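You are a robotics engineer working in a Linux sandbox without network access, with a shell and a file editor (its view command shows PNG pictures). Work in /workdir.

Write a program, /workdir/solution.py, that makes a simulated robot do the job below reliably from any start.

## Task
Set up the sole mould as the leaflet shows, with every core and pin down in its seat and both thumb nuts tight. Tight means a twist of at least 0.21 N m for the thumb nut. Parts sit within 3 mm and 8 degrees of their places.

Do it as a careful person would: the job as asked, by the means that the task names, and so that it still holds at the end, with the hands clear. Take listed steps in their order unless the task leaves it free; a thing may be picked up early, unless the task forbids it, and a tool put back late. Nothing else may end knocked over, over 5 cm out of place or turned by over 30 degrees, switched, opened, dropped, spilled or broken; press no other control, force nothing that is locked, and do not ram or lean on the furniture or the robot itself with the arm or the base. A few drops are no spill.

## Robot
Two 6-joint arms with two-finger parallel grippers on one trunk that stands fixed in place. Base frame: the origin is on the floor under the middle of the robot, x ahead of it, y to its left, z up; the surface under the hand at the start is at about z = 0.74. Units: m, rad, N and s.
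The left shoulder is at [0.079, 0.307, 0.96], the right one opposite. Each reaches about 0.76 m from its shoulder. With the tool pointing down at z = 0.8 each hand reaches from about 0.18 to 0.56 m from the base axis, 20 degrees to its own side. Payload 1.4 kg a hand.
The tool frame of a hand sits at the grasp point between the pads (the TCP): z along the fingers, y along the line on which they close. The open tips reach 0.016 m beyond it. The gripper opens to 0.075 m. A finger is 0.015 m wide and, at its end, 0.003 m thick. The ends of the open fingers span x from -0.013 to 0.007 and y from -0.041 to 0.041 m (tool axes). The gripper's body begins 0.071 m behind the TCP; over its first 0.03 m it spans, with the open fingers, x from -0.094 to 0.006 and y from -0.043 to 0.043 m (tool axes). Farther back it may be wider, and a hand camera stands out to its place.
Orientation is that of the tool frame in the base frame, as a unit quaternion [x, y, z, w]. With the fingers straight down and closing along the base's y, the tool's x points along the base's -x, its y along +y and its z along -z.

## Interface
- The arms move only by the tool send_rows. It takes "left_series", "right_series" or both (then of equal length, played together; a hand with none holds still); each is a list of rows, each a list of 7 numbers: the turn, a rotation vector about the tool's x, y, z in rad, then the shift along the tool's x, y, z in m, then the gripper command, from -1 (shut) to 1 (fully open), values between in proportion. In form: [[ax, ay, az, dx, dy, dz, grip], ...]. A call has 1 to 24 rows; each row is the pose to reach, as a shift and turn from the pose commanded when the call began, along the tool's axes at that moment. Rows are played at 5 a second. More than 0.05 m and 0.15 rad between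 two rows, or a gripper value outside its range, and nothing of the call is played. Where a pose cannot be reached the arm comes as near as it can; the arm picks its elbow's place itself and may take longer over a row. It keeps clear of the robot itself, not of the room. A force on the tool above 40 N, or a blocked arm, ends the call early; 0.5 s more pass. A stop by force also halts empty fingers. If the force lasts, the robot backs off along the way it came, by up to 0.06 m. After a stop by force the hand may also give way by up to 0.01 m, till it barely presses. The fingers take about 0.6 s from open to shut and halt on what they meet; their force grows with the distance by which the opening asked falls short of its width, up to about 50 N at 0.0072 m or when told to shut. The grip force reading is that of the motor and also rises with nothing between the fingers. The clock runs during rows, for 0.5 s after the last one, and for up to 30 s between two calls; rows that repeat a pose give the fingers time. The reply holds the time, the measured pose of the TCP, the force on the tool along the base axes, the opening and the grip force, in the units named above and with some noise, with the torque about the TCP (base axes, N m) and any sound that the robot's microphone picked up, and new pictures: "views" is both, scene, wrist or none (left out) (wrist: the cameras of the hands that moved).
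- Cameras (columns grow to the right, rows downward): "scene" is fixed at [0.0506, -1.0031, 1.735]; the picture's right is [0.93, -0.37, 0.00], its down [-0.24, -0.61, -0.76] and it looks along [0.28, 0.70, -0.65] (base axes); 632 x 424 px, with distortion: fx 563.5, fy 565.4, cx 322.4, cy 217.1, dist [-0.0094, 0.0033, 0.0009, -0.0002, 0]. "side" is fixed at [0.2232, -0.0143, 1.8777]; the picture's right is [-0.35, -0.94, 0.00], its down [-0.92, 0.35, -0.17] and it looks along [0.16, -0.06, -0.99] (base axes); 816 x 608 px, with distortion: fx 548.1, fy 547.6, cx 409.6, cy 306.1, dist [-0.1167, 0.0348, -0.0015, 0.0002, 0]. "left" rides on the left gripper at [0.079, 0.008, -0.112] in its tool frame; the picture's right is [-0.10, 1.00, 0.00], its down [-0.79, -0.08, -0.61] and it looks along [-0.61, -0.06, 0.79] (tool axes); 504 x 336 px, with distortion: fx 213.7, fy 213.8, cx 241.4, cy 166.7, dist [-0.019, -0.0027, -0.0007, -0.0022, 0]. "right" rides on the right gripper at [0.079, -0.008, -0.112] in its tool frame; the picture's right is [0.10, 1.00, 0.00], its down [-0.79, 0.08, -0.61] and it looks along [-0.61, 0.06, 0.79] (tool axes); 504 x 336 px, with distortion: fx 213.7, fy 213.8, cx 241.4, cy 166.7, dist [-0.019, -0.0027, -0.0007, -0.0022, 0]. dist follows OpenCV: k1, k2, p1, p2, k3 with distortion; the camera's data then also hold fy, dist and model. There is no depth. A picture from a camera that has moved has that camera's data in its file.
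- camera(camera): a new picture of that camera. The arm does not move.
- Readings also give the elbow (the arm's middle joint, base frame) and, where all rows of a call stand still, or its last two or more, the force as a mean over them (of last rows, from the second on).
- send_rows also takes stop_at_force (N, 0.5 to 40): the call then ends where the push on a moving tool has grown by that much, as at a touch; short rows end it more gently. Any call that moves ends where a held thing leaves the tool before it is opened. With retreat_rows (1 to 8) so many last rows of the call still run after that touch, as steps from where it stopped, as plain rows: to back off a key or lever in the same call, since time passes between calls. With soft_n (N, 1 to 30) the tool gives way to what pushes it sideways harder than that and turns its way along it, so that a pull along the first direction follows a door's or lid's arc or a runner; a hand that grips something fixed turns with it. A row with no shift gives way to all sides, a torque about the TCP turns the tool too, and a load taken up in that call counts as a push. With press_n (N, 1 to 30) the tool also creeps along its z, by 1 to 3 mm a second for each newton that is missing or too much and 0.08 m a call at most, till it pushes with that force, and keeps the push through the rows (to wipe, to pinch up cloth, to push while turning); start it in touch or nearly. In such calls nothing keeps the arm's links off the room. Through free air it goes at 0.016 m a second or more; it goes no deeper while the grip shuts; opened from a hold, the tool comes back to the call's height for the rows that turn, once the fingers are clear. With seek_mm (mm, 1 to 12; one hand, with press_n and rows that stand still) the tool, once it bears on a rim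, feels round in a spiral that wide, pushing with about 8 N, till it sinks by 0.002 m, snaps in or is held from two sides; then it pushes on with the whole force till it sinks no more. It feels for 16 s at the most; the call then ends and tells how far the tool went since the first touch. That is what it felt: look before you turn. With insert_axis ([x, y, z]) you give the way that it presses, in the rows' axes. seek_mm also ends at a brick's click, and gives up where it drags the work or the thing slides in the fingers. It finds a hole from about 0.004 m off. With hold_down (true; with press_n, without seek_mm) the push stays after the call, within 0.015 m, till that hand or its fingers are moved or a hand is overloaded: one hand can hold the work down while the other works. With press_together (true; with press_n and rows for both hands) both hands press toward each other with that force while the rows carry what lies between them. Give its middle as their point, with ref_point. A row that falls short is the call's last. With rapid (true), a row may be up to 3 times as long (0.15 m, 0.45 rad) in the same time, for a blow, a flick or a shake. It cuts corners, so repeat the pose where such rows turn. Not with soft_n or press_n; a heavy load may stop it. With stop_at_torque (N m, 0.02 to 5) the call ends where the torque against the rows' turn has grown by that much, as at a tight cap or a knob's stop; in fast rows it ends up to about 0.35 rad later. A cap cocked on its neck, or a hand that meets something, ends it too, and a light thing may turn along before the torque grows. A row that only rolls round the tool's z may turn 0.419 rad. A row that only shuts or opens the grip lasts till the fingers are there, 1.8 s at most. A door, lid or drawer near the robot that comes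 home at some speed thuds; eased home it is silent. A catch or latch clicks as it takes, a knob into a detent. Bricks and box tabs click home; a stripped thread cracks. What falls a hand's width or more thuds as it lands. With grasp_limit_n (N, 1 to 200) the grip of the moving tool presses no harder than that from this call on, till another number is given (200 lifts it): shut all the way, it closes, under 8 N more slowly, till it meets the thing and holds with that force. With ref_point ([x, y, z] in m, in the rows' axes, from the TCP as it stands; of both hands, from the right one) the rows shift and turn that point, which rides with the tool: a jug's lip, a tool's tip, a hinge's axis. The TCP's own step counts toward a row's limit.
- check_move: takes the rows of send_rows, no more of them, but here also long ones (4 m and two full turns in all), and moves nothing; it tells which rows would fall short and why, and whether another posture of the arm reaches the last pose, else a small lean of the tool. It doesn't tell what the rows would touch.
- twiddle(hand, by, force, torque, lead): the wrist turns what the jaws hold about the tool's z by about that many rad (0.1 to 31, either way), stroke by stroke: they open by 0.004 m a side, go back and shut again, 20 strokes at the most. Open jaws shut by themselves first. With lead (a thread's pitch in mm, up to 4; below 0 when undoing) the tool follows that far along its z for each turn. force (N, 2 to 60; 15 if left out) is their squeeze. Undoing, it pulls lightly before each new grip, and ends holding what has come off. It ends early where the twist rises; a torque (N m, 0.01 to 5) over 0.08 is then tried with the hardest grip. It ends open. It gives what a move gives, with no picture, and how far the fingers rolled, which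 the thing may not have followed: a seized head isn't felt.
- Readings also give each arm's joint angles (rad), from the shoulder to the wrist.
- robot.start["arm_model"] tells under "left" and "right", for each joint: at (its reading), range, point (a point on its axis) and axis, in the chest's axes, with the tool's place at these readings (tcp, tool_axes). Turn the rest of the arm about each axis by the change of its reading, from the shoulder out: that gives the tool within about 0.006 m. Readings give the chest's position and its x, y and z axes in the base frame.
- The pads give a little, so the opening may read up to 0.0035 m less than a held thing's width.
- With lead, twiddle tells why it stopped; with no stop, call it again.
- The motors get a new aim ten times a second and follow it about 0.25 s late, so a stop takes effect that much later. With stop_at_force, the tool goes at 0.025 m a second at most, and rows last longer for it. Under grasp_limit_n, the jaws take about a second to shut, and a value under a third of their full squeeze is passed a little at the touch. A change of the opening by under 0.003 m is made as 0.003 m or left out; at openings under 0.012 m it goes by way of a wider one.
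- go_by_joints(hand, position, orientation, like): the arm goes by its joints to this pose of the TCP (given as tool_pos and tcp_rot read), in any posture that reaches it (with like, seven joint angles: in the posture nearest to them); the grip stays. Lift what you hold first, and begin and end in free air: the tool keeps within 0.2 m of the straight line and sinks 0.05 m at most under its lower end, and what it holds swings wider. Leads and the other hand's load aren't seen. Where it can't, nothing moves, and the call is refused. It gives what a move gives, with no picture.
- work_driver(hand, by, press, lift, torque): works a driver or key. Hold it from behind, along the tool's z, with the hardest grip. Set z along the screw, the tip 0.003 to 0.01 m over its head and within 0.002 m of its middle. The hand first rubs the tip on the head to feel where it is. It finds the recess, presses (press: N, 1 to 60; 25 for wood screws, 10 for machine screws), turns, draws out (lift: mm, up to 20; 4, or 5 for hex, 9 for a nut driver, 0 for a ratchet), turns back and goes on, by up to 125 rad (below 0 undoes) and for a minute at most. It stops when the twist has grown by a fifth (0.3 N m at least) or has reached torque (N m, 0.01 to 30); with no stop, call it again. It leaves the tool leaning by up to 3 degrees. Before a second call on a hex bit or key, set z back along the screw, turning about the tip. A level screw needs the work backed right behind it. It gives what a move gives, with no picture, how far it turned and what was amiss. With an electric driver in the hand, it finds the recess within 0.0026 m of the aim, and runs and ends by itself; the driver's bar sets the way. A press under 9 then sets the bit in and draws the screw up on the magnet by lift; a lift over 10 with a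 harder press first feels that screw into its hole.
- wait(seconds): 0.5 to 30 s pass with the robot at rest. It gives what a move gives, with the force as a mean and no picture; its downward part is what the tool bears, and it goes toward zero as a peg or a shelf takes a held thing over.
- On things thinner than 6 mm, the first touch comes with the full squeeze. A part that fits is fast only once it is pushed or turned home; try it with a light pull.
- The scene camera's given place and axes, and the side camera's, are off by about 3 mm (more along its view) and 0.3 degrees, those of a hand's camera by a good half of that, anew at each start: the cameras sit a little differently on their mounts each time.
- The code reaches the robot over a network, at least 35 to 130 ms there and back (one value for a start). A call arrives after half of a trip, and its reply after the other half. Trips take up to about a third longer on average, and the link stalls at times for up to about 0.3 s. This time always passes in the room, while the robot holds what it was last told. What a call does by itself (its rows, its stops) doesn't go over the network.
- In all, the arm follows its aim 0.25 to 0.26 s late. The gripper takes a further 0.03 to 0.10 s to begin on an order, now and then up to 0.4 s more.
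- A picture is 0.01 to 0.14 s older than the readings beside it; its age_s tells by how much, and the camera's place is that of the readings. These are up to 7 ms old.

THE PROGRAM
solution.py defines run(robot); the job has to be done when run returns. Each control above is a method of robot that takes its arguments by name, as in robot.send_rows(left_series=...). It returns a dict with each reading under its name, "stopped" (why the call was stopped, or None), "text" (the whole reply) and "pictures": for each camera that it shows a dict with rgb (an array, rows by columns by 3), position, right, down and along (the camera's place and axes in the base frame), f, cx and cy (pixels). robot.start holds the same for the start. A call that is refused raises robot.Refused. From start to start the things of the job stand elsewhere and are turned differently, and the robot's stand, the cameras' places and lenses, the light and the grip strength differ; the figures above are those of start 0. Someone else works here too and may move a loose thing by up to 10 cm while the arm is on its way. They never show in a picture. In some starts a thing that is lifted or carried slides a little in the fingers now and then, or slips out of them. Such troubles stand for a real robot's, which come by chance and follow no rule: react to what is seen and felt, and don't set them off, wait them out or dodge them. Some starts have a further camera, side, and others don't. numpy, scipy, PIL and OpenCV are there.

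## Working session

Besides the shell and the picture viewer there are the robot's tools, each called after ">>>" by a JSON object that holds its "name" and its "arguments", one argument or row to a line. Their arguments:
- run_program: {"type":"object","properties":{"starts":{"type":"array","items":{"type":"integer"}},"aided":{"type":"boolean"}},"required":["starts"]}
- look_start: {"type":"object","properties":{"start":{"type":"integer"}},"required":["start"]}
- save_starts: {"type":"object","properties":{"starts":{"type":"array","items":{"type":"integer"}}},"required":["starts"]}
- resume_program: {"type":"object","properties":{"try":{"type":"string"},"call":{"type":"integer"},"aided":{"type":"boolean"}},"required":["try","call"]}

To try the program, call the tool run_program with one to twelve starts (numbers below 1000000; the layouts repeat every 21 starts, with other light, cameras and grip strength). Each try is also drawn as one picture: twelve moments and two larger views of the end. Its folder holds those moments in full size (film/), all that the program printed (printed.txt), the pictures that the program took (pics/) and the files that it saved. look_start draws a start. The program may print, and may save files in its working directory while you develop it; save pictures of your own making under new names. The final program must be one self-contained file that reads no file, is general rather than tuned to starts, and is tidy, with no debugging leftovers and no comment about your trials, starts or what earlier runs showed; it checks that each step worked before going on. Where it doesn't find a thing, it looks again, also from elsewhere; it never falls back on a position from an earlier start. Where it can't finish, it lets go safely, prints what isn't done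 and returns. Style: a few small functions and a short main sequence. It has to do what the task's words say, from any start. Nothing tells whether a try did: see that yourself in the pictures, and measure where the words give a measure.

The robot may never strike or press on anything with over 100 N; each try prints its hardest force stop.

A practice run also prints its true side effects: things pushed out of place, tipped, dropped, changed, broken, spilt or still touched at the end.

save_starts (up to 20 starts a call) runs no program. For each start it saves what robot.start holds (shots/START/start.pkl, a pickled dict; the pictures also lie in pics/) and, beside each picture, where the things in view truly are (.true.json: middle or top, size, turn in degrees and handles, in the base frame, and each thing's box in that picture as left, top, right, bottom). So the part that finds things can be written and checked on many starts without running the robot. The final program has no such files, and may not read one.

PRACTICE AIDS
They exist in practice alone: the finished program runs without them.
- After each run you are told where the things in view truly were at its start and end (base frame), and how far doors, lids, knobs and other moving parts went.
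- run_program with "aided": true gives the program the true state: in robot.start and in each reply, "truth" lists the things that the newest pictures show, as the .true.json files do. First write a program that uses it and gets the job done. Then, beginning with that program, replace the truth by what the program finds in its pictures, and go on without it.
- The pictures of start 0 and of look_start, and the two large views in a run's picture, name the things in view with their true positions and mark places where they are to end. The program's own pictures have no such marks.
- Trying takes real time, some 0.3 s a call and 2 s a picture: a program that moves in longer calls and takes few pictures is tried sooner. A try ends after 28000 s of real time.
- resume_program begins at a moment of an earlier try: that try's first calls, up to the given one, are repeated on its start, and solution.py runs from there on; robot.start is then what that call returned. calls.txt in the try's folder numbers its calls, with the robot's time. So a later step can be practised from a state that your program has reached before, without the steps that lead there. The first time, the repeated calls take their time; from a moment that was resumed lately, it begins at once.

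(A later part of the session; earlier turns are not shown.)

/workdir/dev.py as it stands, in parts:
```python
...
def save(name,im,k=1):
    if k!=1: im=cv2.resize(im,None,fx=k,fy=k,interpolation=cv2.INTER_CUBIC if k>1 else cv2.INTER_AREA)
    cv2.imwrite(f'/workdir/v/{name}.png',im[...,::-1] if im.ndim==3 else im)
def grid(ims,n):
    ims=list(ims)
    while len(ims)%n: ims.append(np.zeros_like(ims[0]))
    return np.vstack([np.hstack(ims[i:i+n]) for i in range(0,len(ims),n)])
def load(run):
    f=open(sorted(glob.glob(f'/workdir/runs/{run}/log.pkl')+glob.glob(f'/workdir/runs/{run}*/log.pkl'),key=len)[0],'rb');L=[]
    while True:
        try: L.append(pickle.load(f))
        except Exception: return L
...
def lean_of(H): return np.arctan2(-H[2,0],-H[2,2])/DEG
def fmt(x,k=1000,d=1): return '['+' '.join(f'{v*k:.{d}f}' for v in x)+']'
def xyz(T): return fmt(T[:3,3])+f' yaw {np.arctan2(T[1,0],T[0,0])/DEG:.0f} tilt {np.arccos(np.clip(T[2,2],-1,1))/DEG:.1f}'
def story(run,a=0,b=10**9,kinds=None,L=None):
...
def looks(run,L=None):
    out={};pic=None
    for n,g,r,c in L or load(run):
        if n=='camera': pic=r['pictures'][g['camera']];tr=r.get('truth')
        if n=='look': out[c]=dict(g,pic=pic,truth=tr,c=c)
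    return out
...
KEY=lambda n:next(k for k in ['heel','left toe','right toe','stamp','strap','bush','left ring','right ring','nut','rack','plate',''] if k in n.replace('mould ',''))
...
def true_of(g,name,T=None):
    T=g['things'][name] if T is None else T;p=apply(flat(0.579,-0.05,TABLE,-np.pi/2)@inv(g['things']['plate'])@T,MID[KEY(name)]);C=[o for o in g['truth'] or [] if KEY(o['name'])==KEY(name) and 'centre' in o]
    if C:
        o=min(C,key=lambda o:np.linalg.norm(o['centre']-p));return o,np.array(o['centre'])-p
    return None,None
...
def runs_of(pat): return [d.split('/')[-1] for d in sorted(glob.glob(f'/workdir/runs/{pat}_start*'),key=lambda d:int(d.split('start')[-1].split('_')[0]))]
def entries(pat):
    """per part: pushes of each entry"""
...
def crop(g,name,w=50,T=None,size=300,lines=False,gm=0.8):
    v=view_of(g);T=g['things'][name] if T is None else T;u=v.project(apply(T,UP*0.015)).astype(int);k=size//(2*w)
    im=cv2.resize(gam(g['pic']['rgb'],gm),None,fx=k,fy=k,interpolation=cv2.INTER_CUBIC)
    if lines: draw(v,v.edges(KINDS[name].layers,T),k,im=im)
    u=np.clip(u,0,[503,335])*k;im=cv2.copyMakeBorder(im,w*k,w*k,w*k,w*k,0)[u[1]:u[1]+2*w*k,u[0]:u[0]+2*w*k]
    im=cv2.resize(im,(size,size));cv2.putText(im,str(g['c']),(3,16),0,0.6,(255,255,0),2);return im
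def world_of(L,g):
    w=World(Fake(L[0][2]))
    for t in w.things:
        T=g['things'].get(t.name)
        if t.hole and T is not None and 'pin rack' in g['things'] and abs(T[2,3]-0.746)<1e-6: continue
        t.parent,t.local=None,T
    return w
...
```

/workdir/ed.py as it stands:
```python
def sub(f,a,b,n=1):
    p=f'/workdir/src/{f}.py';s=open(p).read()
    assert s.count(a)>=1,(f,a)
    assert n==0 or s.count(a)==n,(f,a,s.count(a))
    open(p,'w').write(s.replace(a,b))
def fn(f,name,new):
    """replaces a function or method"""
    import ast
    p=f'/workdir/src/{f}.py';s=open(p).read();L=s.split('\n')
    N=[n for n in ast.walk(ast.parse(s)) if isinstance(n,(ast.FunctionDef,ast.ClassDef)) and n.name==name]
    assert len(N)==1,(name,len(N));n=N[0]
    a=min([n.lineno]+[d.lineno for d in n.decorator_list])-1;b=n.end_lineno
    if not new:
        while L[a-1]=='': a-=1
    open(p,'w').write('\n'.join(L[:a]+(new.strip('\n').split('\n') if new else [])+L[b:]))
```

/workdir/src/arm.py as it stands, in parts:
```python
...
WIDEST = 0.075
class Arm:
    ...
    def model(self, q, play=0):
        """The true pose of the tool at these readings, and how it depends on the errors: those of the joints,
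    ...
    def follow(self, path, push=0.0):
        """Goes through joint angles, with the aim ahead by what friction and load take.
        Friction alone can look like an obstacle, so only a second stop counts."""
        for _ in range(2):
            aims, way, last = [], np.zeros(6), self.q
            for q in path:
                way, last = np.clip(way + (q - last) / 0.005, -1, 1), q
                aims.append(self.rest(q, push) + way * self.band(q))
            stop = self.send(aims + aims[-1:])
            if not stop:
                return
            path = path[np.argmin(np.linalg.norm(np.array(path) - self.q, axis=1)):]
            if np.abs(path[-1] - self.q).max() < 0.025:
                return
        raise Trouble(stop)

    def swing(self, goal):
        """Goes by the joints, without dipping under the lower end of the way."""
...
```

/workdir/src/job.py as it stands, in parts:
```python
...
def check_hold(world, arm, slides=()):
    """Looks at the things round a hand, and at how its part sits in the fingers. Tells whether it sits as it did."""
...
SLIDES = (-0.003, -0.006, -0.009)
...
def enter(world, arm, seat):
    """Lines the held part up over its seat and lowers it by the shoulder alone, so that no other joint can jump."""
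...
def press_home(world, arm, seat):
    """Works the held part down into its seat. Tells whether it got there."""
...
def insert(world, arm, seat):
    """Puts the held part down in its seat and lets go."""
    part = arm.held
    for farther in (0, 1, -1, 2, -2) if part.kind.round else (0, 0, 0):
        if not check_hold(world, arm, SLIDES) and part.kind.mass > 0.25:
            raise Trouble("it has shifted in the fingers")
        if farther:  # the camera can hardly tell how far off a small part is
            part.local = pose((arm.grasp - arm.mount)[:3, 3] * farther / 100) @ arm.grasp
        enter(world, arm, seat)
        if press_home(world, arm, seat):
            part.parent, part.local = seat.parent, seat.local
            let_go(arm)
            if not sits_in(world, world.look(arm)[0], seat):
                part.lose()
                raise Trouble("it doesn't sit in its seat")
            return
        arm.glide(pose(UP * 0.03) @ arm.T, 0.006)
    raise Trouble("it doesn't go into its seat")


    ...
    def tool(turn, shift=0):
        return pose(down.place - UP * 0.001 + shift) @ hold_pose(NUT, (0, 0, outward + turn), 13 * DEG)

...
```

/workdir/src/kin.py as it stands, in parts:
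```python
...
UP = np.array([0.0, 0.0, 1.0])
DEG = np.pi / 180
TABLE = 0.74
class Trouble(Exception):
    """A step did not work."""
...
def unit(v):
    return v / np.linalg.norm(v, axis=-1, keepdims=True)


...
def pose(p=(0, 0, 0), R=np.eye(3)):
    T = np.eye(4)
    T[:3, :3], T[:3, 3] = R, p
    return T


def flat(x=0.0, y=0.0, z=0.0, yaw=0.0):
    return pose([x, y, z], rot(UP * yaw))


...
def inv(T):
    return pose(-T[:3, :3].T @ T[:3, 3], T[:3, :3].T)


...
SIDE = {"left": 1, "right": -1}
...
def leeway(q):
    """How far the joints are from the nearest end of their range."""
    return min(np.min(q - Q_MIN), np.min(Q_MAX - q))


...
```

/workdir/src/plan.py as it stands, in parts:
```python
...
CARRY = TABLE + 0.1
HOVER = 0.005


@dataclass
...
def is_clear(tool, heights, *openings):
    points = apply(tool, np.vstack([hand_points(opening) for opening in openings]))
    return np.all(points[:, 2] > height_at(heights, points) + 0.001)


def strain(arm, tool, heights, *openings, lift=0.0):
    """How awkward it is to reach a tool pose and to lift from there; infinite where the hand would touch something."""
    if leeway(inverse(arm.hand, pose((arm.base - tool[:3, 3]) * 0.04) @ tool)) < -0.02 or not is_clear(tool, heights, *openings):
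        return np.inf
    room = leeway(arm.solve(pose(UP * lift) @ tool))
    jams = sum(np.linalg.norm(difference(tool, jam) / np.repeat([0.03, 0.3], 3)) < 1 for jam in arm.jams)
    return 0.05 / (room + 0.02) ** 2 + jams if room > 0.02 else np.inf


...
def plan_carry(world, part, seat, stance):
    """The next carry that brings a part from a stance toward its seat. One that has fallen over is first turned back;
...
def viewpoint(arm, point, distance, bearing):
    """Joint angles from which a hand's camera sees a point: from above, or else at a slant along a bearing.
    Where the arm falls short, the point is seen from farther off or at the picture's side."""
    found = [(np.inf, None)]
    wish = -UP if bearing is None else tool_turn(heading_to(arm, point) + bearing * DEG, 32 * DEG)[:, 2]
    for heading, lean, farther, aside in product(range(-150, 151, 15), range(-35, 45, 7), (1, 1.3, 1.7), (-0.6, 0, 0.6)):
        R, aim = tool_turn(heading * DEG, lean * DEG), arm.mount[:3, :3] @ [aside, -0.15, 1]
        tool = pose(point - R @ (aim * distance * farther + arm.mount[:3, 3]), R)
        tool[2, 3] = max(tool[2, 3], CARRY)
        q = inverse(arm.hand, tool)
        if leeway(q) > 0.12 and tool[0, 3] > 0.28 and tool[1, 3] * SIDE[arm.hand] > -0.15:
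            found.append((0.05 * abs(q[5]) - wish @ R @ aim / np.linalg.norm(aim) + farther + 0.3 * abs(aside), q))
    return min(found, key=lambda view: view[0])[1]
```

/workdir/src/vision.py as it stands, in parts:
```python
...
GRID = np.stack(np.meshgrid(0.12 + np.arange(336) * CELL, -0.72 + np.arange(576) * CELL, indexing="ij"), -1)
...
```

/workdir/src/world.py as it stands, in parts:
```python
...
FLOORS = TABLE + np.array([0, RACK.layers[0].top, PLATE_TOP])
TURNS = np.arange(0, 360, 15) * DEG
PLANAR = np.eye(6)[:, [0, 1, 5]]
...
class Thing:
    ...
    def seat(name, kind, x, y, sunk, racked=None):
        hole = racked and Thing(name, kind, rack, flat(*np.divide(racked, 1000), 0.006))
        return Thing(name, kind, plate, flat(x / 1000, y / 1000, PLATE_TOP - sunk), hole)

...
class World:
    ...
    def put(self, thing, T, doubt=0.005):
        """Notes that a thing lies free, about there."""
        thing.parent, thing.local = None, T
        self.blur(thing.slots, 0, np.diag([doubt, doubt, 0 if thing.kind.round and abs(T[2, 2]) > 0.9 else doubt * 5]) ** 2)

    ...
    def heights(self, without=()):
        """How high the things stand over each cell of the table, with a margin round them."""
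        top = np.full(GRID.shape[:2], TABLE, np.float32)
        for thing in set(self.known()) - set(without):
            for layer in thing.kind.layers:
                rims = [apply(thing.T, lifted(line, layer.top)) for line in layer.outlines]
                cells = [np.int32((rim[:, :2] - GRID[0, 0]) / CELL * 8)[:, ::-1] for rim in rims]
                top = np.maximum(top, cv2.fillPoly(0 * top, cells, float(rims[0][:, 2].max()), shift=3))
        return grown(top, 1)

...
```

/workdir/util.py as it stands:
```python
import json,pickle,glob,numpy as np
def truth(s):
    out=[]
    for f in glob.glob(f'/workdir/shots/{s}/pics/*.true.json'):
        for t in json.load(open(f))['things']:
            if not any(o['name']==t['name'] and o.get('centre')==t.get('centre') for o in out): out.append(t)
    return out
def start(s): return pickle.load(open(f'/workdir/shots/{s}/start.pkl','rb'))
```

```bash
cd /workdir; python3 - <<'E'
exec(open('dev.py').read())
L=load('024_start106');LK=looks('024_start106',L)
story('024_start106',148,245,'plan lowered pushed trouble',L)
for c in (123,126,135,146):
    c=max(k for k in LK if k<=c);g=LK[c];o,d=true_of(g,'left toe core');print(c,o['centre'],o['yaw'],o['tilt'],fmt(d),g['q'].round(2),g['seen'])
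save('a',grid([crop(LK[max(k for k in LK if k<=c)],'left toe core',60,size=480,lines=True) for c in (123,126,146)],3))
entries('024')
E
```

```text
154 plan left toe core left lean 45 head 52 cost 4.4 True
176 lowered thing=left toe core error=[0.7 -0.4 -5.5 -15.9 -27.3 -8.6]
178 pushed thing=left toe core error=[0.3 -0.3 -6.2 -9.9 -22.5 -5.2] gap=0.00702
183 lowered thing=left toe core error=[-1.0 1.3 -6.6 -15.1 -14.9 6.2]
185 pushed thing=left toe core error=[-4.5 2.1 -6.7 0.7 4.1 6.1] gap=0.0068
190 lowered thing=left toe core error=[-1.0 -0.9 -6.4 -11.5 -21.2 3.4]
192 pushed thing=left toe core error=[-4.0 2.0 -6.6 -0.6 -4.0 6.5] gap=0.00672
193 trouble thing=left toe core text=it doesn't go into its seat
200 plan left toe core left lean 45 head 52 cost 4.5 True
236 lowered thing=left toe core error=[2.5 -0.1 -1.2 -16.9 -33.6 3.3]
238 pushed thing=left toe core error=[1.7 -1.1 -1.5 -13.2 -23.9 -3.9] gap=0.00243
241 plan right toe core left lean 16 head 128 cost 3.3 False
123 [0.634, 0.018, 0.785] -90.0 1 [0.7 -0.4 -0.2] [-0.43  1.24 -0.81  0.44 -0.14  0.19] ['plate']
126 [0.633, 0.018, 0.78] -90.0 1 [2.0 -1.3 -0.3] [-0.43  1.24 -0.79  0.43 -0.14  0.18] ['plate']
135 [0.633, 0.018, 0.78] -90.0 0 [2.1 -1.3 -0.1] [-0.43  1.26 -0.85  0.47 -0.14  0.18] ['plate']
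146 [0.633, 0.018, 0.78] -90.0 0 [1.8 -1.1 -1.3] [-0.43  1.26 -0.85  0.48 -0.15  0.18] ['plate']
024_start85  he:(1)p he: he:(3)p to:(4)p to: to:(2)p st:(4)p st:(3)p st:(1)p st:(2)p st:(2)p st:(1)p bu:(2)p ri:(4)p ri:(2)p nu:(1)p(2)p(2)p nu:(2)p 751
024_start86  he:(1)p he: he:(3)p to:(2)p to: to:(13)ppp(3)p st:(2)p st:(3)p st:(3)p st:(4)p st:(2)p st:(3)p bu:(2)p ri: ri:(7)p ri:(1)p nu:(3)p nu:(1)p 762
024_start92  he:(6)p he: he:(4)p to:(3)p to: to:(4)p st:(2)p st:(3)p st:(2)p st:(2)p st:(2)p st:(2)p bu:(3)p ri: ri:(2)p ri:(2)p nu:(1)p nu:(2)p 712
024_start105  he:(5)p he: he:(3)p to:(7)p to: to:(4)p st:(3)p st:(3)p st:(3)p st:(2)p st:(2)p st:(3)p bu:(2)p ri:(3)p ri:(3)p nu:(5)p nu:(3)p 721
024_start106  he:(1)p he: he:(4)p to:(4)p(2)p(3)p to:(3)p(1)p(1)p to:(11)p to: to:(5)p st:(9)p st:(5)p st:(14)p st:(2)p st:(3)p st:(3)p bu:(2)p ri:(2)p ri:(3)p nu:(4)p(4)p nu:(3)p(5)p(3)p 938
024_start107  he:(2)p he: he:(3)p to:(5)pp to: to:(2)p st:(4)p st:(2)p st:(1)p st:(2)p st:(2)p st:(2)p bu:(1)p ri:(2)p ri: ri:(2)p nu:(2)p nu:(1)p 695
024_start108  he:(4)p he:(4)p to:(1)p to: to:(3)p st:(3)p st:(4)p st:(4)p st:(4)p st:(4)p st:(1)p bu: bu:(3)p ri:(4)p ri:(3)p nu: nu:(3)p nu:(2)p(4)p(6)p 790
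024_start109  he:(2)p he: he:(2)p to:(2)p to: to:(3)p st:(3)p st:(9)p st:(3)p st:(3)p st:(2)p st:(2)p bu:(4)p ri:(5)p ri:(2)p nu:(3)p nu:(3)p(2)p(3)p 713
024_start110  he:(3)p he: he:(6)p to: to:(7)p to: 388
024_start111  he:(2)p he: he:(2)p to:(3)p to: to:(2)pp st:(4)p st:(4)p st:(2)p st:(2)p st:(2)p st:(2)p bu:(3)p ri:(2)p ri:(2)p nu:(3)p nu:(4)p 681
024_start112  he:(1)p he: he:(5)p to:(13)p to: to:(14)ppp(2)p st:(2)p st:(1)p st:(3)p st:(2)p st:(2)p st:(3)p bu:(2)p ri:(3)p ri:(3)p nu:(3)p nu:(2)p(2)p(2)p 746
024_start113  he:(1)p he: he:(5)p to:(3)p to: to:(4)p st:(2)p st:(2)p st:(1)p st:(2)p st:(2)p st:(2)p bu:(1)p ri:(2)p ri:(2)p nu:(2)p nu:(3)p(1)p(1)p 710
```

View /workdir/v/a.png

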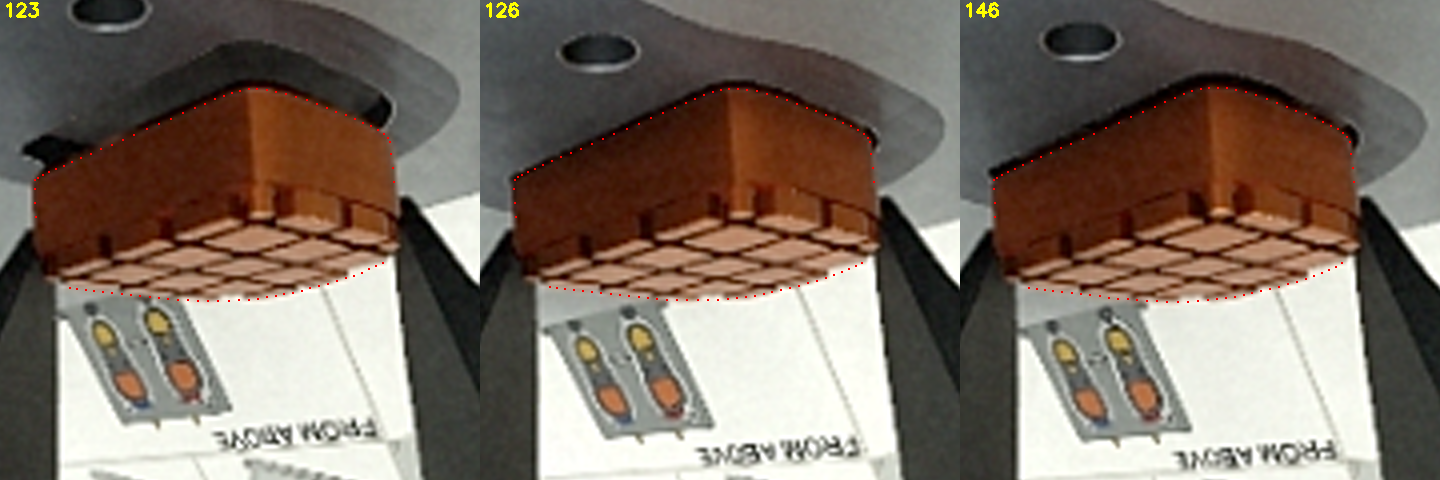

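```bash
cd /workdir; python3 - <<'E'
exec(open('dev.py').read())
D={}
for run in runs_of('024')+runs_of('023')+runs_of('019'):
    L=load(run);LK=looks(run,L);first=False;cur=None
    for n,g,r,c in L:
        if n=='took': first=True
        if n=='lowered' and not first and cur is not None: cur[-1]+=1
        if n=='lowered' and first:
            first=False;k=LK[max(k for k in LK if k<c)];o,d=true_of(k,g['thing']);cur=None
            if o is None or np.linalg.norm(d)>0.01: continue
            u=unit((k['things'][g['thing']][:3,3]-k['cam'][:3,3])*[1,1,0])
            cur=[d@u*1000,d@np.cross(UP,u)*1000,d[2]*1000,1];D.setdefault(KEY(g['thing'])+' '+k['hand'][0],[]).append(cur)
for k,v in sorted(D.items()):
    v=np.array(v);print(k,len(v),v[:,:3].mean(0).round(1),v[:,:3].std(0).round(1),'retries:',[tuple(x.round(1).tolist()) for x in v[v[:,3]>1][:,[0,1,3]]])
E
```

```text
bush r 32 [-0.5  0.2  0.4] [0.3 0.2 0.6] retries: []
heel l 37 [ 0.4 -0.1  0. ] [0.4 0.3 0.4] retries: []
heel r 34 [ 0.3 -0.1  0.3] [0.5 0.3 0.6] retries: []
left ring l 32 [-0.3  0.4  0. ] [0.3 0.3 0.3] retries: []
left toe l 37 [ 0.3  0.3 -0. ] [0.6 0.3 0.4] retries: [(0.8, 0.1, 3.0), (1.2, -0.0, 3.0)]
nut l 63 [-1.2  0.1  0.2] [0.9 0.4 0.6] retries: [(-2.3, -0.4, 3.0), (2.1, 0.2, 2.0), (-2.3, 0.7, 3.0), (-2.2, 0.6, 3.0), (-2.0, 0.7, 3.0), (-1.6, 0.4, 3.0), (-2.0, 0.2, 3.0), (-1.7, -0.1, 3.0), (-2.3, 0.5, 3.0), (-2.7, 0.9, 4.0), (-1.9, 0.2, 3.0), (-1.9, 0.6, 3.0)]
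nut r 1 [-1.2  0.2  0.9] [0. 0. 0.] retries: []
right ring r 32 [-0.  -0.1 -0.1] [0.4 0.3 0.3] retries: []
right toe r 33 [ 0.4 -0.2 -0.2] [0.6 0.3 0.5] retries: [(-0.3, -0.8, 2.0), (0.4, 0.3, 2.0)]
stamp r 64 [-0.3  0.1  0.2] [0.5 0.3 0.3] retries: []
strap r 128 [-0.6  0.1  0.4] [0.4 0.3 0.4] retries: []
```

```bash
cd /workdir; python3 - <<'E'
from ed import *
sub('job','''    """Puts the held part down in its seat and lets go."""
    part = arm.held
    for farther in (0, 1, -1, 2, -2) if part.kind.round else (0, 0, 0):
        if not check_hold(world, arm, SLIDES) and part.kind.mass > 0.25:
            raise Trouble("it has shifted in the fingers")
        if farther:  # the camera can hardly tell how far off a small part is
            part.local = pose((arm.grasp - arm.mount)[:3, 3] * farther / 100) @ arm.grasp
        enter(world, arm, seat)
        if press_home(world, arm, seat):
''','''    """Puts the held part down in its seat and lets go.
    The camera can hardly tell how far off the part is, so each try takes it to be a little farther or nearer."""
    part = arm.held
    for farther in (-0.7, -2, 0.7, 2, -3.2) if part.kind.round else (0, 1.2, 0, 2.4, -1.2):
        if not check_hold(world, arm, SLIDES) and part.kind.mass > 0.25:
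            raise Trouble("it has shifted in the fingers")
        to_camera = unit((inv(part.local) @ arm.mount)[:2, 3])
        aim = replace(seat, local=seat.local @ flat(*to_camera * farther / 1000))
        enter(world, arm, aim)
        if press_home(world, arm, aim):
''')
sub('world','''        """How high the things stand over each cell of the table, with a margin round them."""
        top = np.full(GRID.shape[:2], TABLE, np.float32)
''','''        """How high the things and the robot's stand reach over each cell of the table, with a margin round them."""
        top = np.float32(np.where(GRID[..., 0] < STAND_FRONT, STAND_TOP, TABLE))
''')
sub('world','''TURNS = np.arange''','''STAND_FRONT, STAND_TOP = 0.175, 0.838
TURNS = np.arange''')
sub('arm','''                return
        raise Trouble(stop)
''','''                return
        self.jams.append(self.model(path[-1])[0])
        raise Trouble(stop)
''')
sub('plan','''np.repeat([0.03, 0.3], 3)) < 1''','''JAM_SIZE) < 1''')
sub('plan','''HOVER = 0.005
''','''HOVER = 0.005
JAM_SIZE = np.array([0.03, 0.03, 0.12, 0.3, 0.3, 0.3])
''')
E
python3 - <<'E'
exec(open('dev.py').read())
L=load('024_start110');LK=looks('024_start110',L);g=LK[max(k for k in LK if k<=200)]
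w=world_of(L,g);p=next(t for t in w.parts if t.name=='right toe core');T0=p.T
for x in (0.289,0.26,0.24,0.22):
  for yaw in (-91,-30,60):
    w.put(p,flat(x,-0.073,TABLE,yaw*DEG));c=plan_carry(w,p,w.seats[3],0);print(x,yaw,round(c.cost,1),c.arm and (c.arm.hand,round(c.grip[2]/DEG),round(lean_of(c.hold)),xyz(c.goal.T)))
im=cv2.imread('start0/pics/000_scene.png')[...,::-1];save('a',im,1.5)
E
```

```text
0.289 -91 3.2 ('right', 90, 1, '[350.0 0.0 740.0] yaw -90 tilt 0.0')
0.289 -30 2.1 ('right', 128, 34, '[629.1 -117.0 766.0] yaw -90 tilt 0.0')
0.289 60 3.2 ('right', 0, 1, '[350.0 0.0 740.0] yaw -30 tilt 0.0')
0.26 -91 3.2 ('right', 90, 1, '[350.0 0.0 740.0] yaw -90 tilt 0.0')
0.26 -30 2.1 ('right', 128, 34, '[629.1 -117.0 766.0] yaw -90 tilt 0.0')
0.26 60 3.2 ('right', 0, 1, '[350.0 0.0 740.0] yaw -30 tilt 0.0')
0.24 -91 3.2 ('right', 90, 1, '[350.0 0.0 740.0] yaw -90 tilt 0.0')
0.24 -30 2.3 ('right', 128, 37, '[629.1 -117.0 766.0] yaw -90 tilt 0.0')
0.24 60 3.8 ('right', 90, 31, '[629.1 -117.0 766.0] yaw -90 tilt 0.0')
0.22 -91 3.2 ('right', 90, 1, '[350.0 0.0 740.0] yaw -90 tilt 0.0')
0.22 -30 3.6 ('right', 180, 28, '[350.0 0.0 740.0] yaw -90 tilt 0.0')
0.22 60 3.1 ('right', 90, 31, '[629.1 -117.0 766.0] yaw -90 tilt 0.0')
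```

View /workdir/v/a.png

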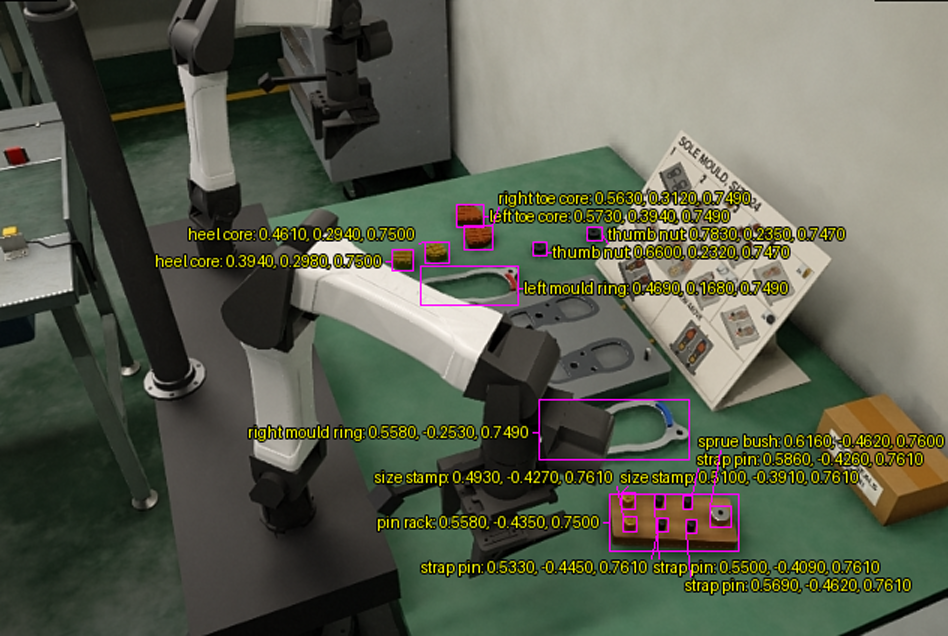

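```bash
cd /workdir; python3 - <<'E'
from ed import *
sub('world','''        top = np.float32(np.where(GRID[..., 0] < STAND_FRONT, STAND_TOP, TABLE))
''','''        top = STAND
''')
sub('world','''STAND_FRONT, STAND_TOP = 0.175, 0.838
''','''STAND = np.float32(np.where(GRID[..., 0] < 0.175, 0.838, TABLE))  # heights of the bare table and the robot's stand
''')
sub('world','How high the things and the robot\'s stand reach over','How high the things stand over')
sub('plan','''        if leeway(q) > 0.12 and tool[0, 3] > 0.28 and tool[1, 3] * SIDE[arm.hand] > -0.15:
            found.append((0.05 * abs(q[5]) - wish @ R @ aim / np.linalg.norm(aim) + farther + 0.3 * abs(aside), q))''','''        in_front = tool[0, 3] > 0.28 and tool[1, 3] * SIDE[arm.hand] > -0.15
        if in_front and leeway(q) > 0.12 and is_clear(tool, STAND, WIDEST):
            found.append((0.05 * abs(q[5]) - wish @ R @ unit(aim) + farther + 0.3 * abs(aside), q))''')
E
for f in kin shapes vision world arm plan job; do awk -v f=$f 'length>120 && !/# dev$/ {print f":"NR": "$0}' src/$f.py; done
```

```text
shapes:24:     sides = [np.linspace(p, q, int(np.hypot(*(q - p)) / 4) + 3)[1:-1] for p, q in zip(arcs[:, -1], np.roll(arcs[:, 0], -1, 0))]
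shapes:82:         return replace(self, outlines=[line + by[:2] for line in self.outlines], bottom=self.bottom + by[2], top=self.top + by[2])
shapes:109:         """Its pose on a floor, tilted and rolled about its axis. Where its shank is in the way, that sticks in a hole."""
shapes:160:     Layer(both_sides(circle(4, SOLE_X, STUD_Y), circle(4.5, SOLE_X + 32.2, 101.7)), PLATE_TOP, PLATE_TOP + STUD_TOP, UNSEEN),
shapes:165:     Layer(both_sides(circle(6.9, 20, -62), circle(3.8, 20, -18), circle(3.8, 20, 22)) + [circle(7.1, 0, 64)], 0.02, 0.02, DARK, False)],
shapes:169: TOE = Kind([Layer([TOE_RIM], 0.002, 0.019, WARM)], across(0, -3, 90, 55) + across(-8, 0, 0, 54) + across(-1.5, -4.5, 128, 60.5),
shapes:170:            0.009, 0.006, 0.41, twins=(0, 90, 180, 270), marks=(Layer([box(11, 11, 1, 0, -1.2)], 0.019, 0.019, SILVER, False),),
vision:24:         xy = local[..., :2] / np.maximum(local[..., 2:], np.linalg.norm(local[..., :2], axis=-1, keepdims=True) / 2 + 1e-6)
vision:174:     place, out = edges[:, 0] + 1j * edges[:, 1], (edges[:, 6] + 1j * edges[:, 7]) * np.linalg.norm(edges[:, 3:6], axis=1)
vision:195:     """The pose near T at which a part shows best, and how well. It may be higher or lower by about one of the shifts."""
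world:82:         self.parts = [replace(seat.hole, hole=seat.hole) if seat.hole else Thing(seat.name, seat.kind) for seat in self.seats]
world:97:         self.blur(thing.slots, 0, np.diag([doubt, doubt, 0 if thing.kind.round and abs(T[2, 2]) > 0.9 else doubt * 5]) ** 2)
world:115:         return thing.kind.layers + [layer.shifted(part.local[:3, 3]) for part in self.members(thing) for layer in part.kind.layers]
world:225:         heights, eye, kind, layers = self.heights([thing, *self.members(thing)]), view.T[:3, 3], thing.kind, self.layers(thing)
world:242:         """How well a picture shows the other foot's toe core or the rack turned round, compared with the thing as noted."""
world:244:         twins = [match(view, [layer.mirrored() for layer in layers], thing.T @ flat(yaw=turn * DEG), spread)[0] for turn in thing.kind.twins]
arm:41:         A = np.hstack([J @ by_joint, lever(T[:3, 3] - self.base)[:, :5], np.kron(np.eye(2), T[:3, :3]), J * play, np.eye(6)])
arm:117:             rows = [[*rotvec(D[:3, :3]).tolist(), *D[:3, 3].tolist(), min(2 * float(self.jaws) / WIDEST - 1, 1)] for D in steps]
plan:44:     body = [(x, y, -0.069 - 0.22 * x * (y < 0.04)) for x, y in product(np.linspace(-0.094, 0.006, 8), np.linspace(0, 0.047, 5))]
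plan:57:     if leeway(inverse(arm.hand, pose((arm.base - tool[:3, 3]) * 0.04) @ tool)) < -0.02 or not is_clear(tool, heights, *openings):
plan:69:     return slant(goal.T @ hold) + strain(arm, goal.T @ hold, heights, width, width + 0.01, lift=min(goal.kind.depth, 0.02) + HOVER)
plan:77:     """The ways for an arm to take a part from a pose to a seat, with the fingers at one lean, so deep and so far open."""
plan:89:                 yield replace(way, goal=end, cost=way.cost + dislike + setting_strain(arm, end, way.hold, heights, way.grip[3]))
plan:93:     """The least awkward way to take a part from a pose to a seat. The grip is shallow or cramped only if it has to be."""
plan:97:             ways = [way for arm, lean in product(world.arms, leans) for way in carries(arm, start, goal, heights, lean, *room)]
plan:145:     for heading, lean, farther, aside in product(range(-150, 151, 15), range(-35, 45, 7), (1, 1.3, 1.7), (-0.6, 0, 0.6)):
job:64:         fits = [match(view, layers, spot.T, PLANAR * [0.003, 0.003, 0.05], floor, world.outlines(view)) for view in views]
job:126:     for x, y, z, heading, lean in [(-10, 3, 15, -20, 0), (-6, 3, 10, 75, -15), (-2, 2, 9, -20, 35), (-8, 5, 10, -120, -10)]:
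job:151:         options.append((np.sum((error - A @ dq) ** 2) + np.sum((A * KICK_SCATTER) ** 2) / 2 + 9e9 * (not chosen.any()), dq))
job:222:     arm.held, arm.origin, arm.grasp = part, replace(part), squared(inv(arm.T) @ part.T, grip_frame(part.kind, carry.grip))
job:372:         if short < 0.005 and all(is_clear(pose(UP * 0.002 - away * length * k) @ tool, heights, arm.jaws) for k in (0, 0.5, 1)):
job:382:     hold, away = flat_hand(world, arm, part, length, np.arange(50, 71, 4) * DEG, lambda radius: (radius + 0.009, top - 0.004))
job:555:                 deliver(world, arm, Thing("", None, None, flat(*clear_spot(world, world.heights()), TABLE, yaw_of(arm.held.T))))
```

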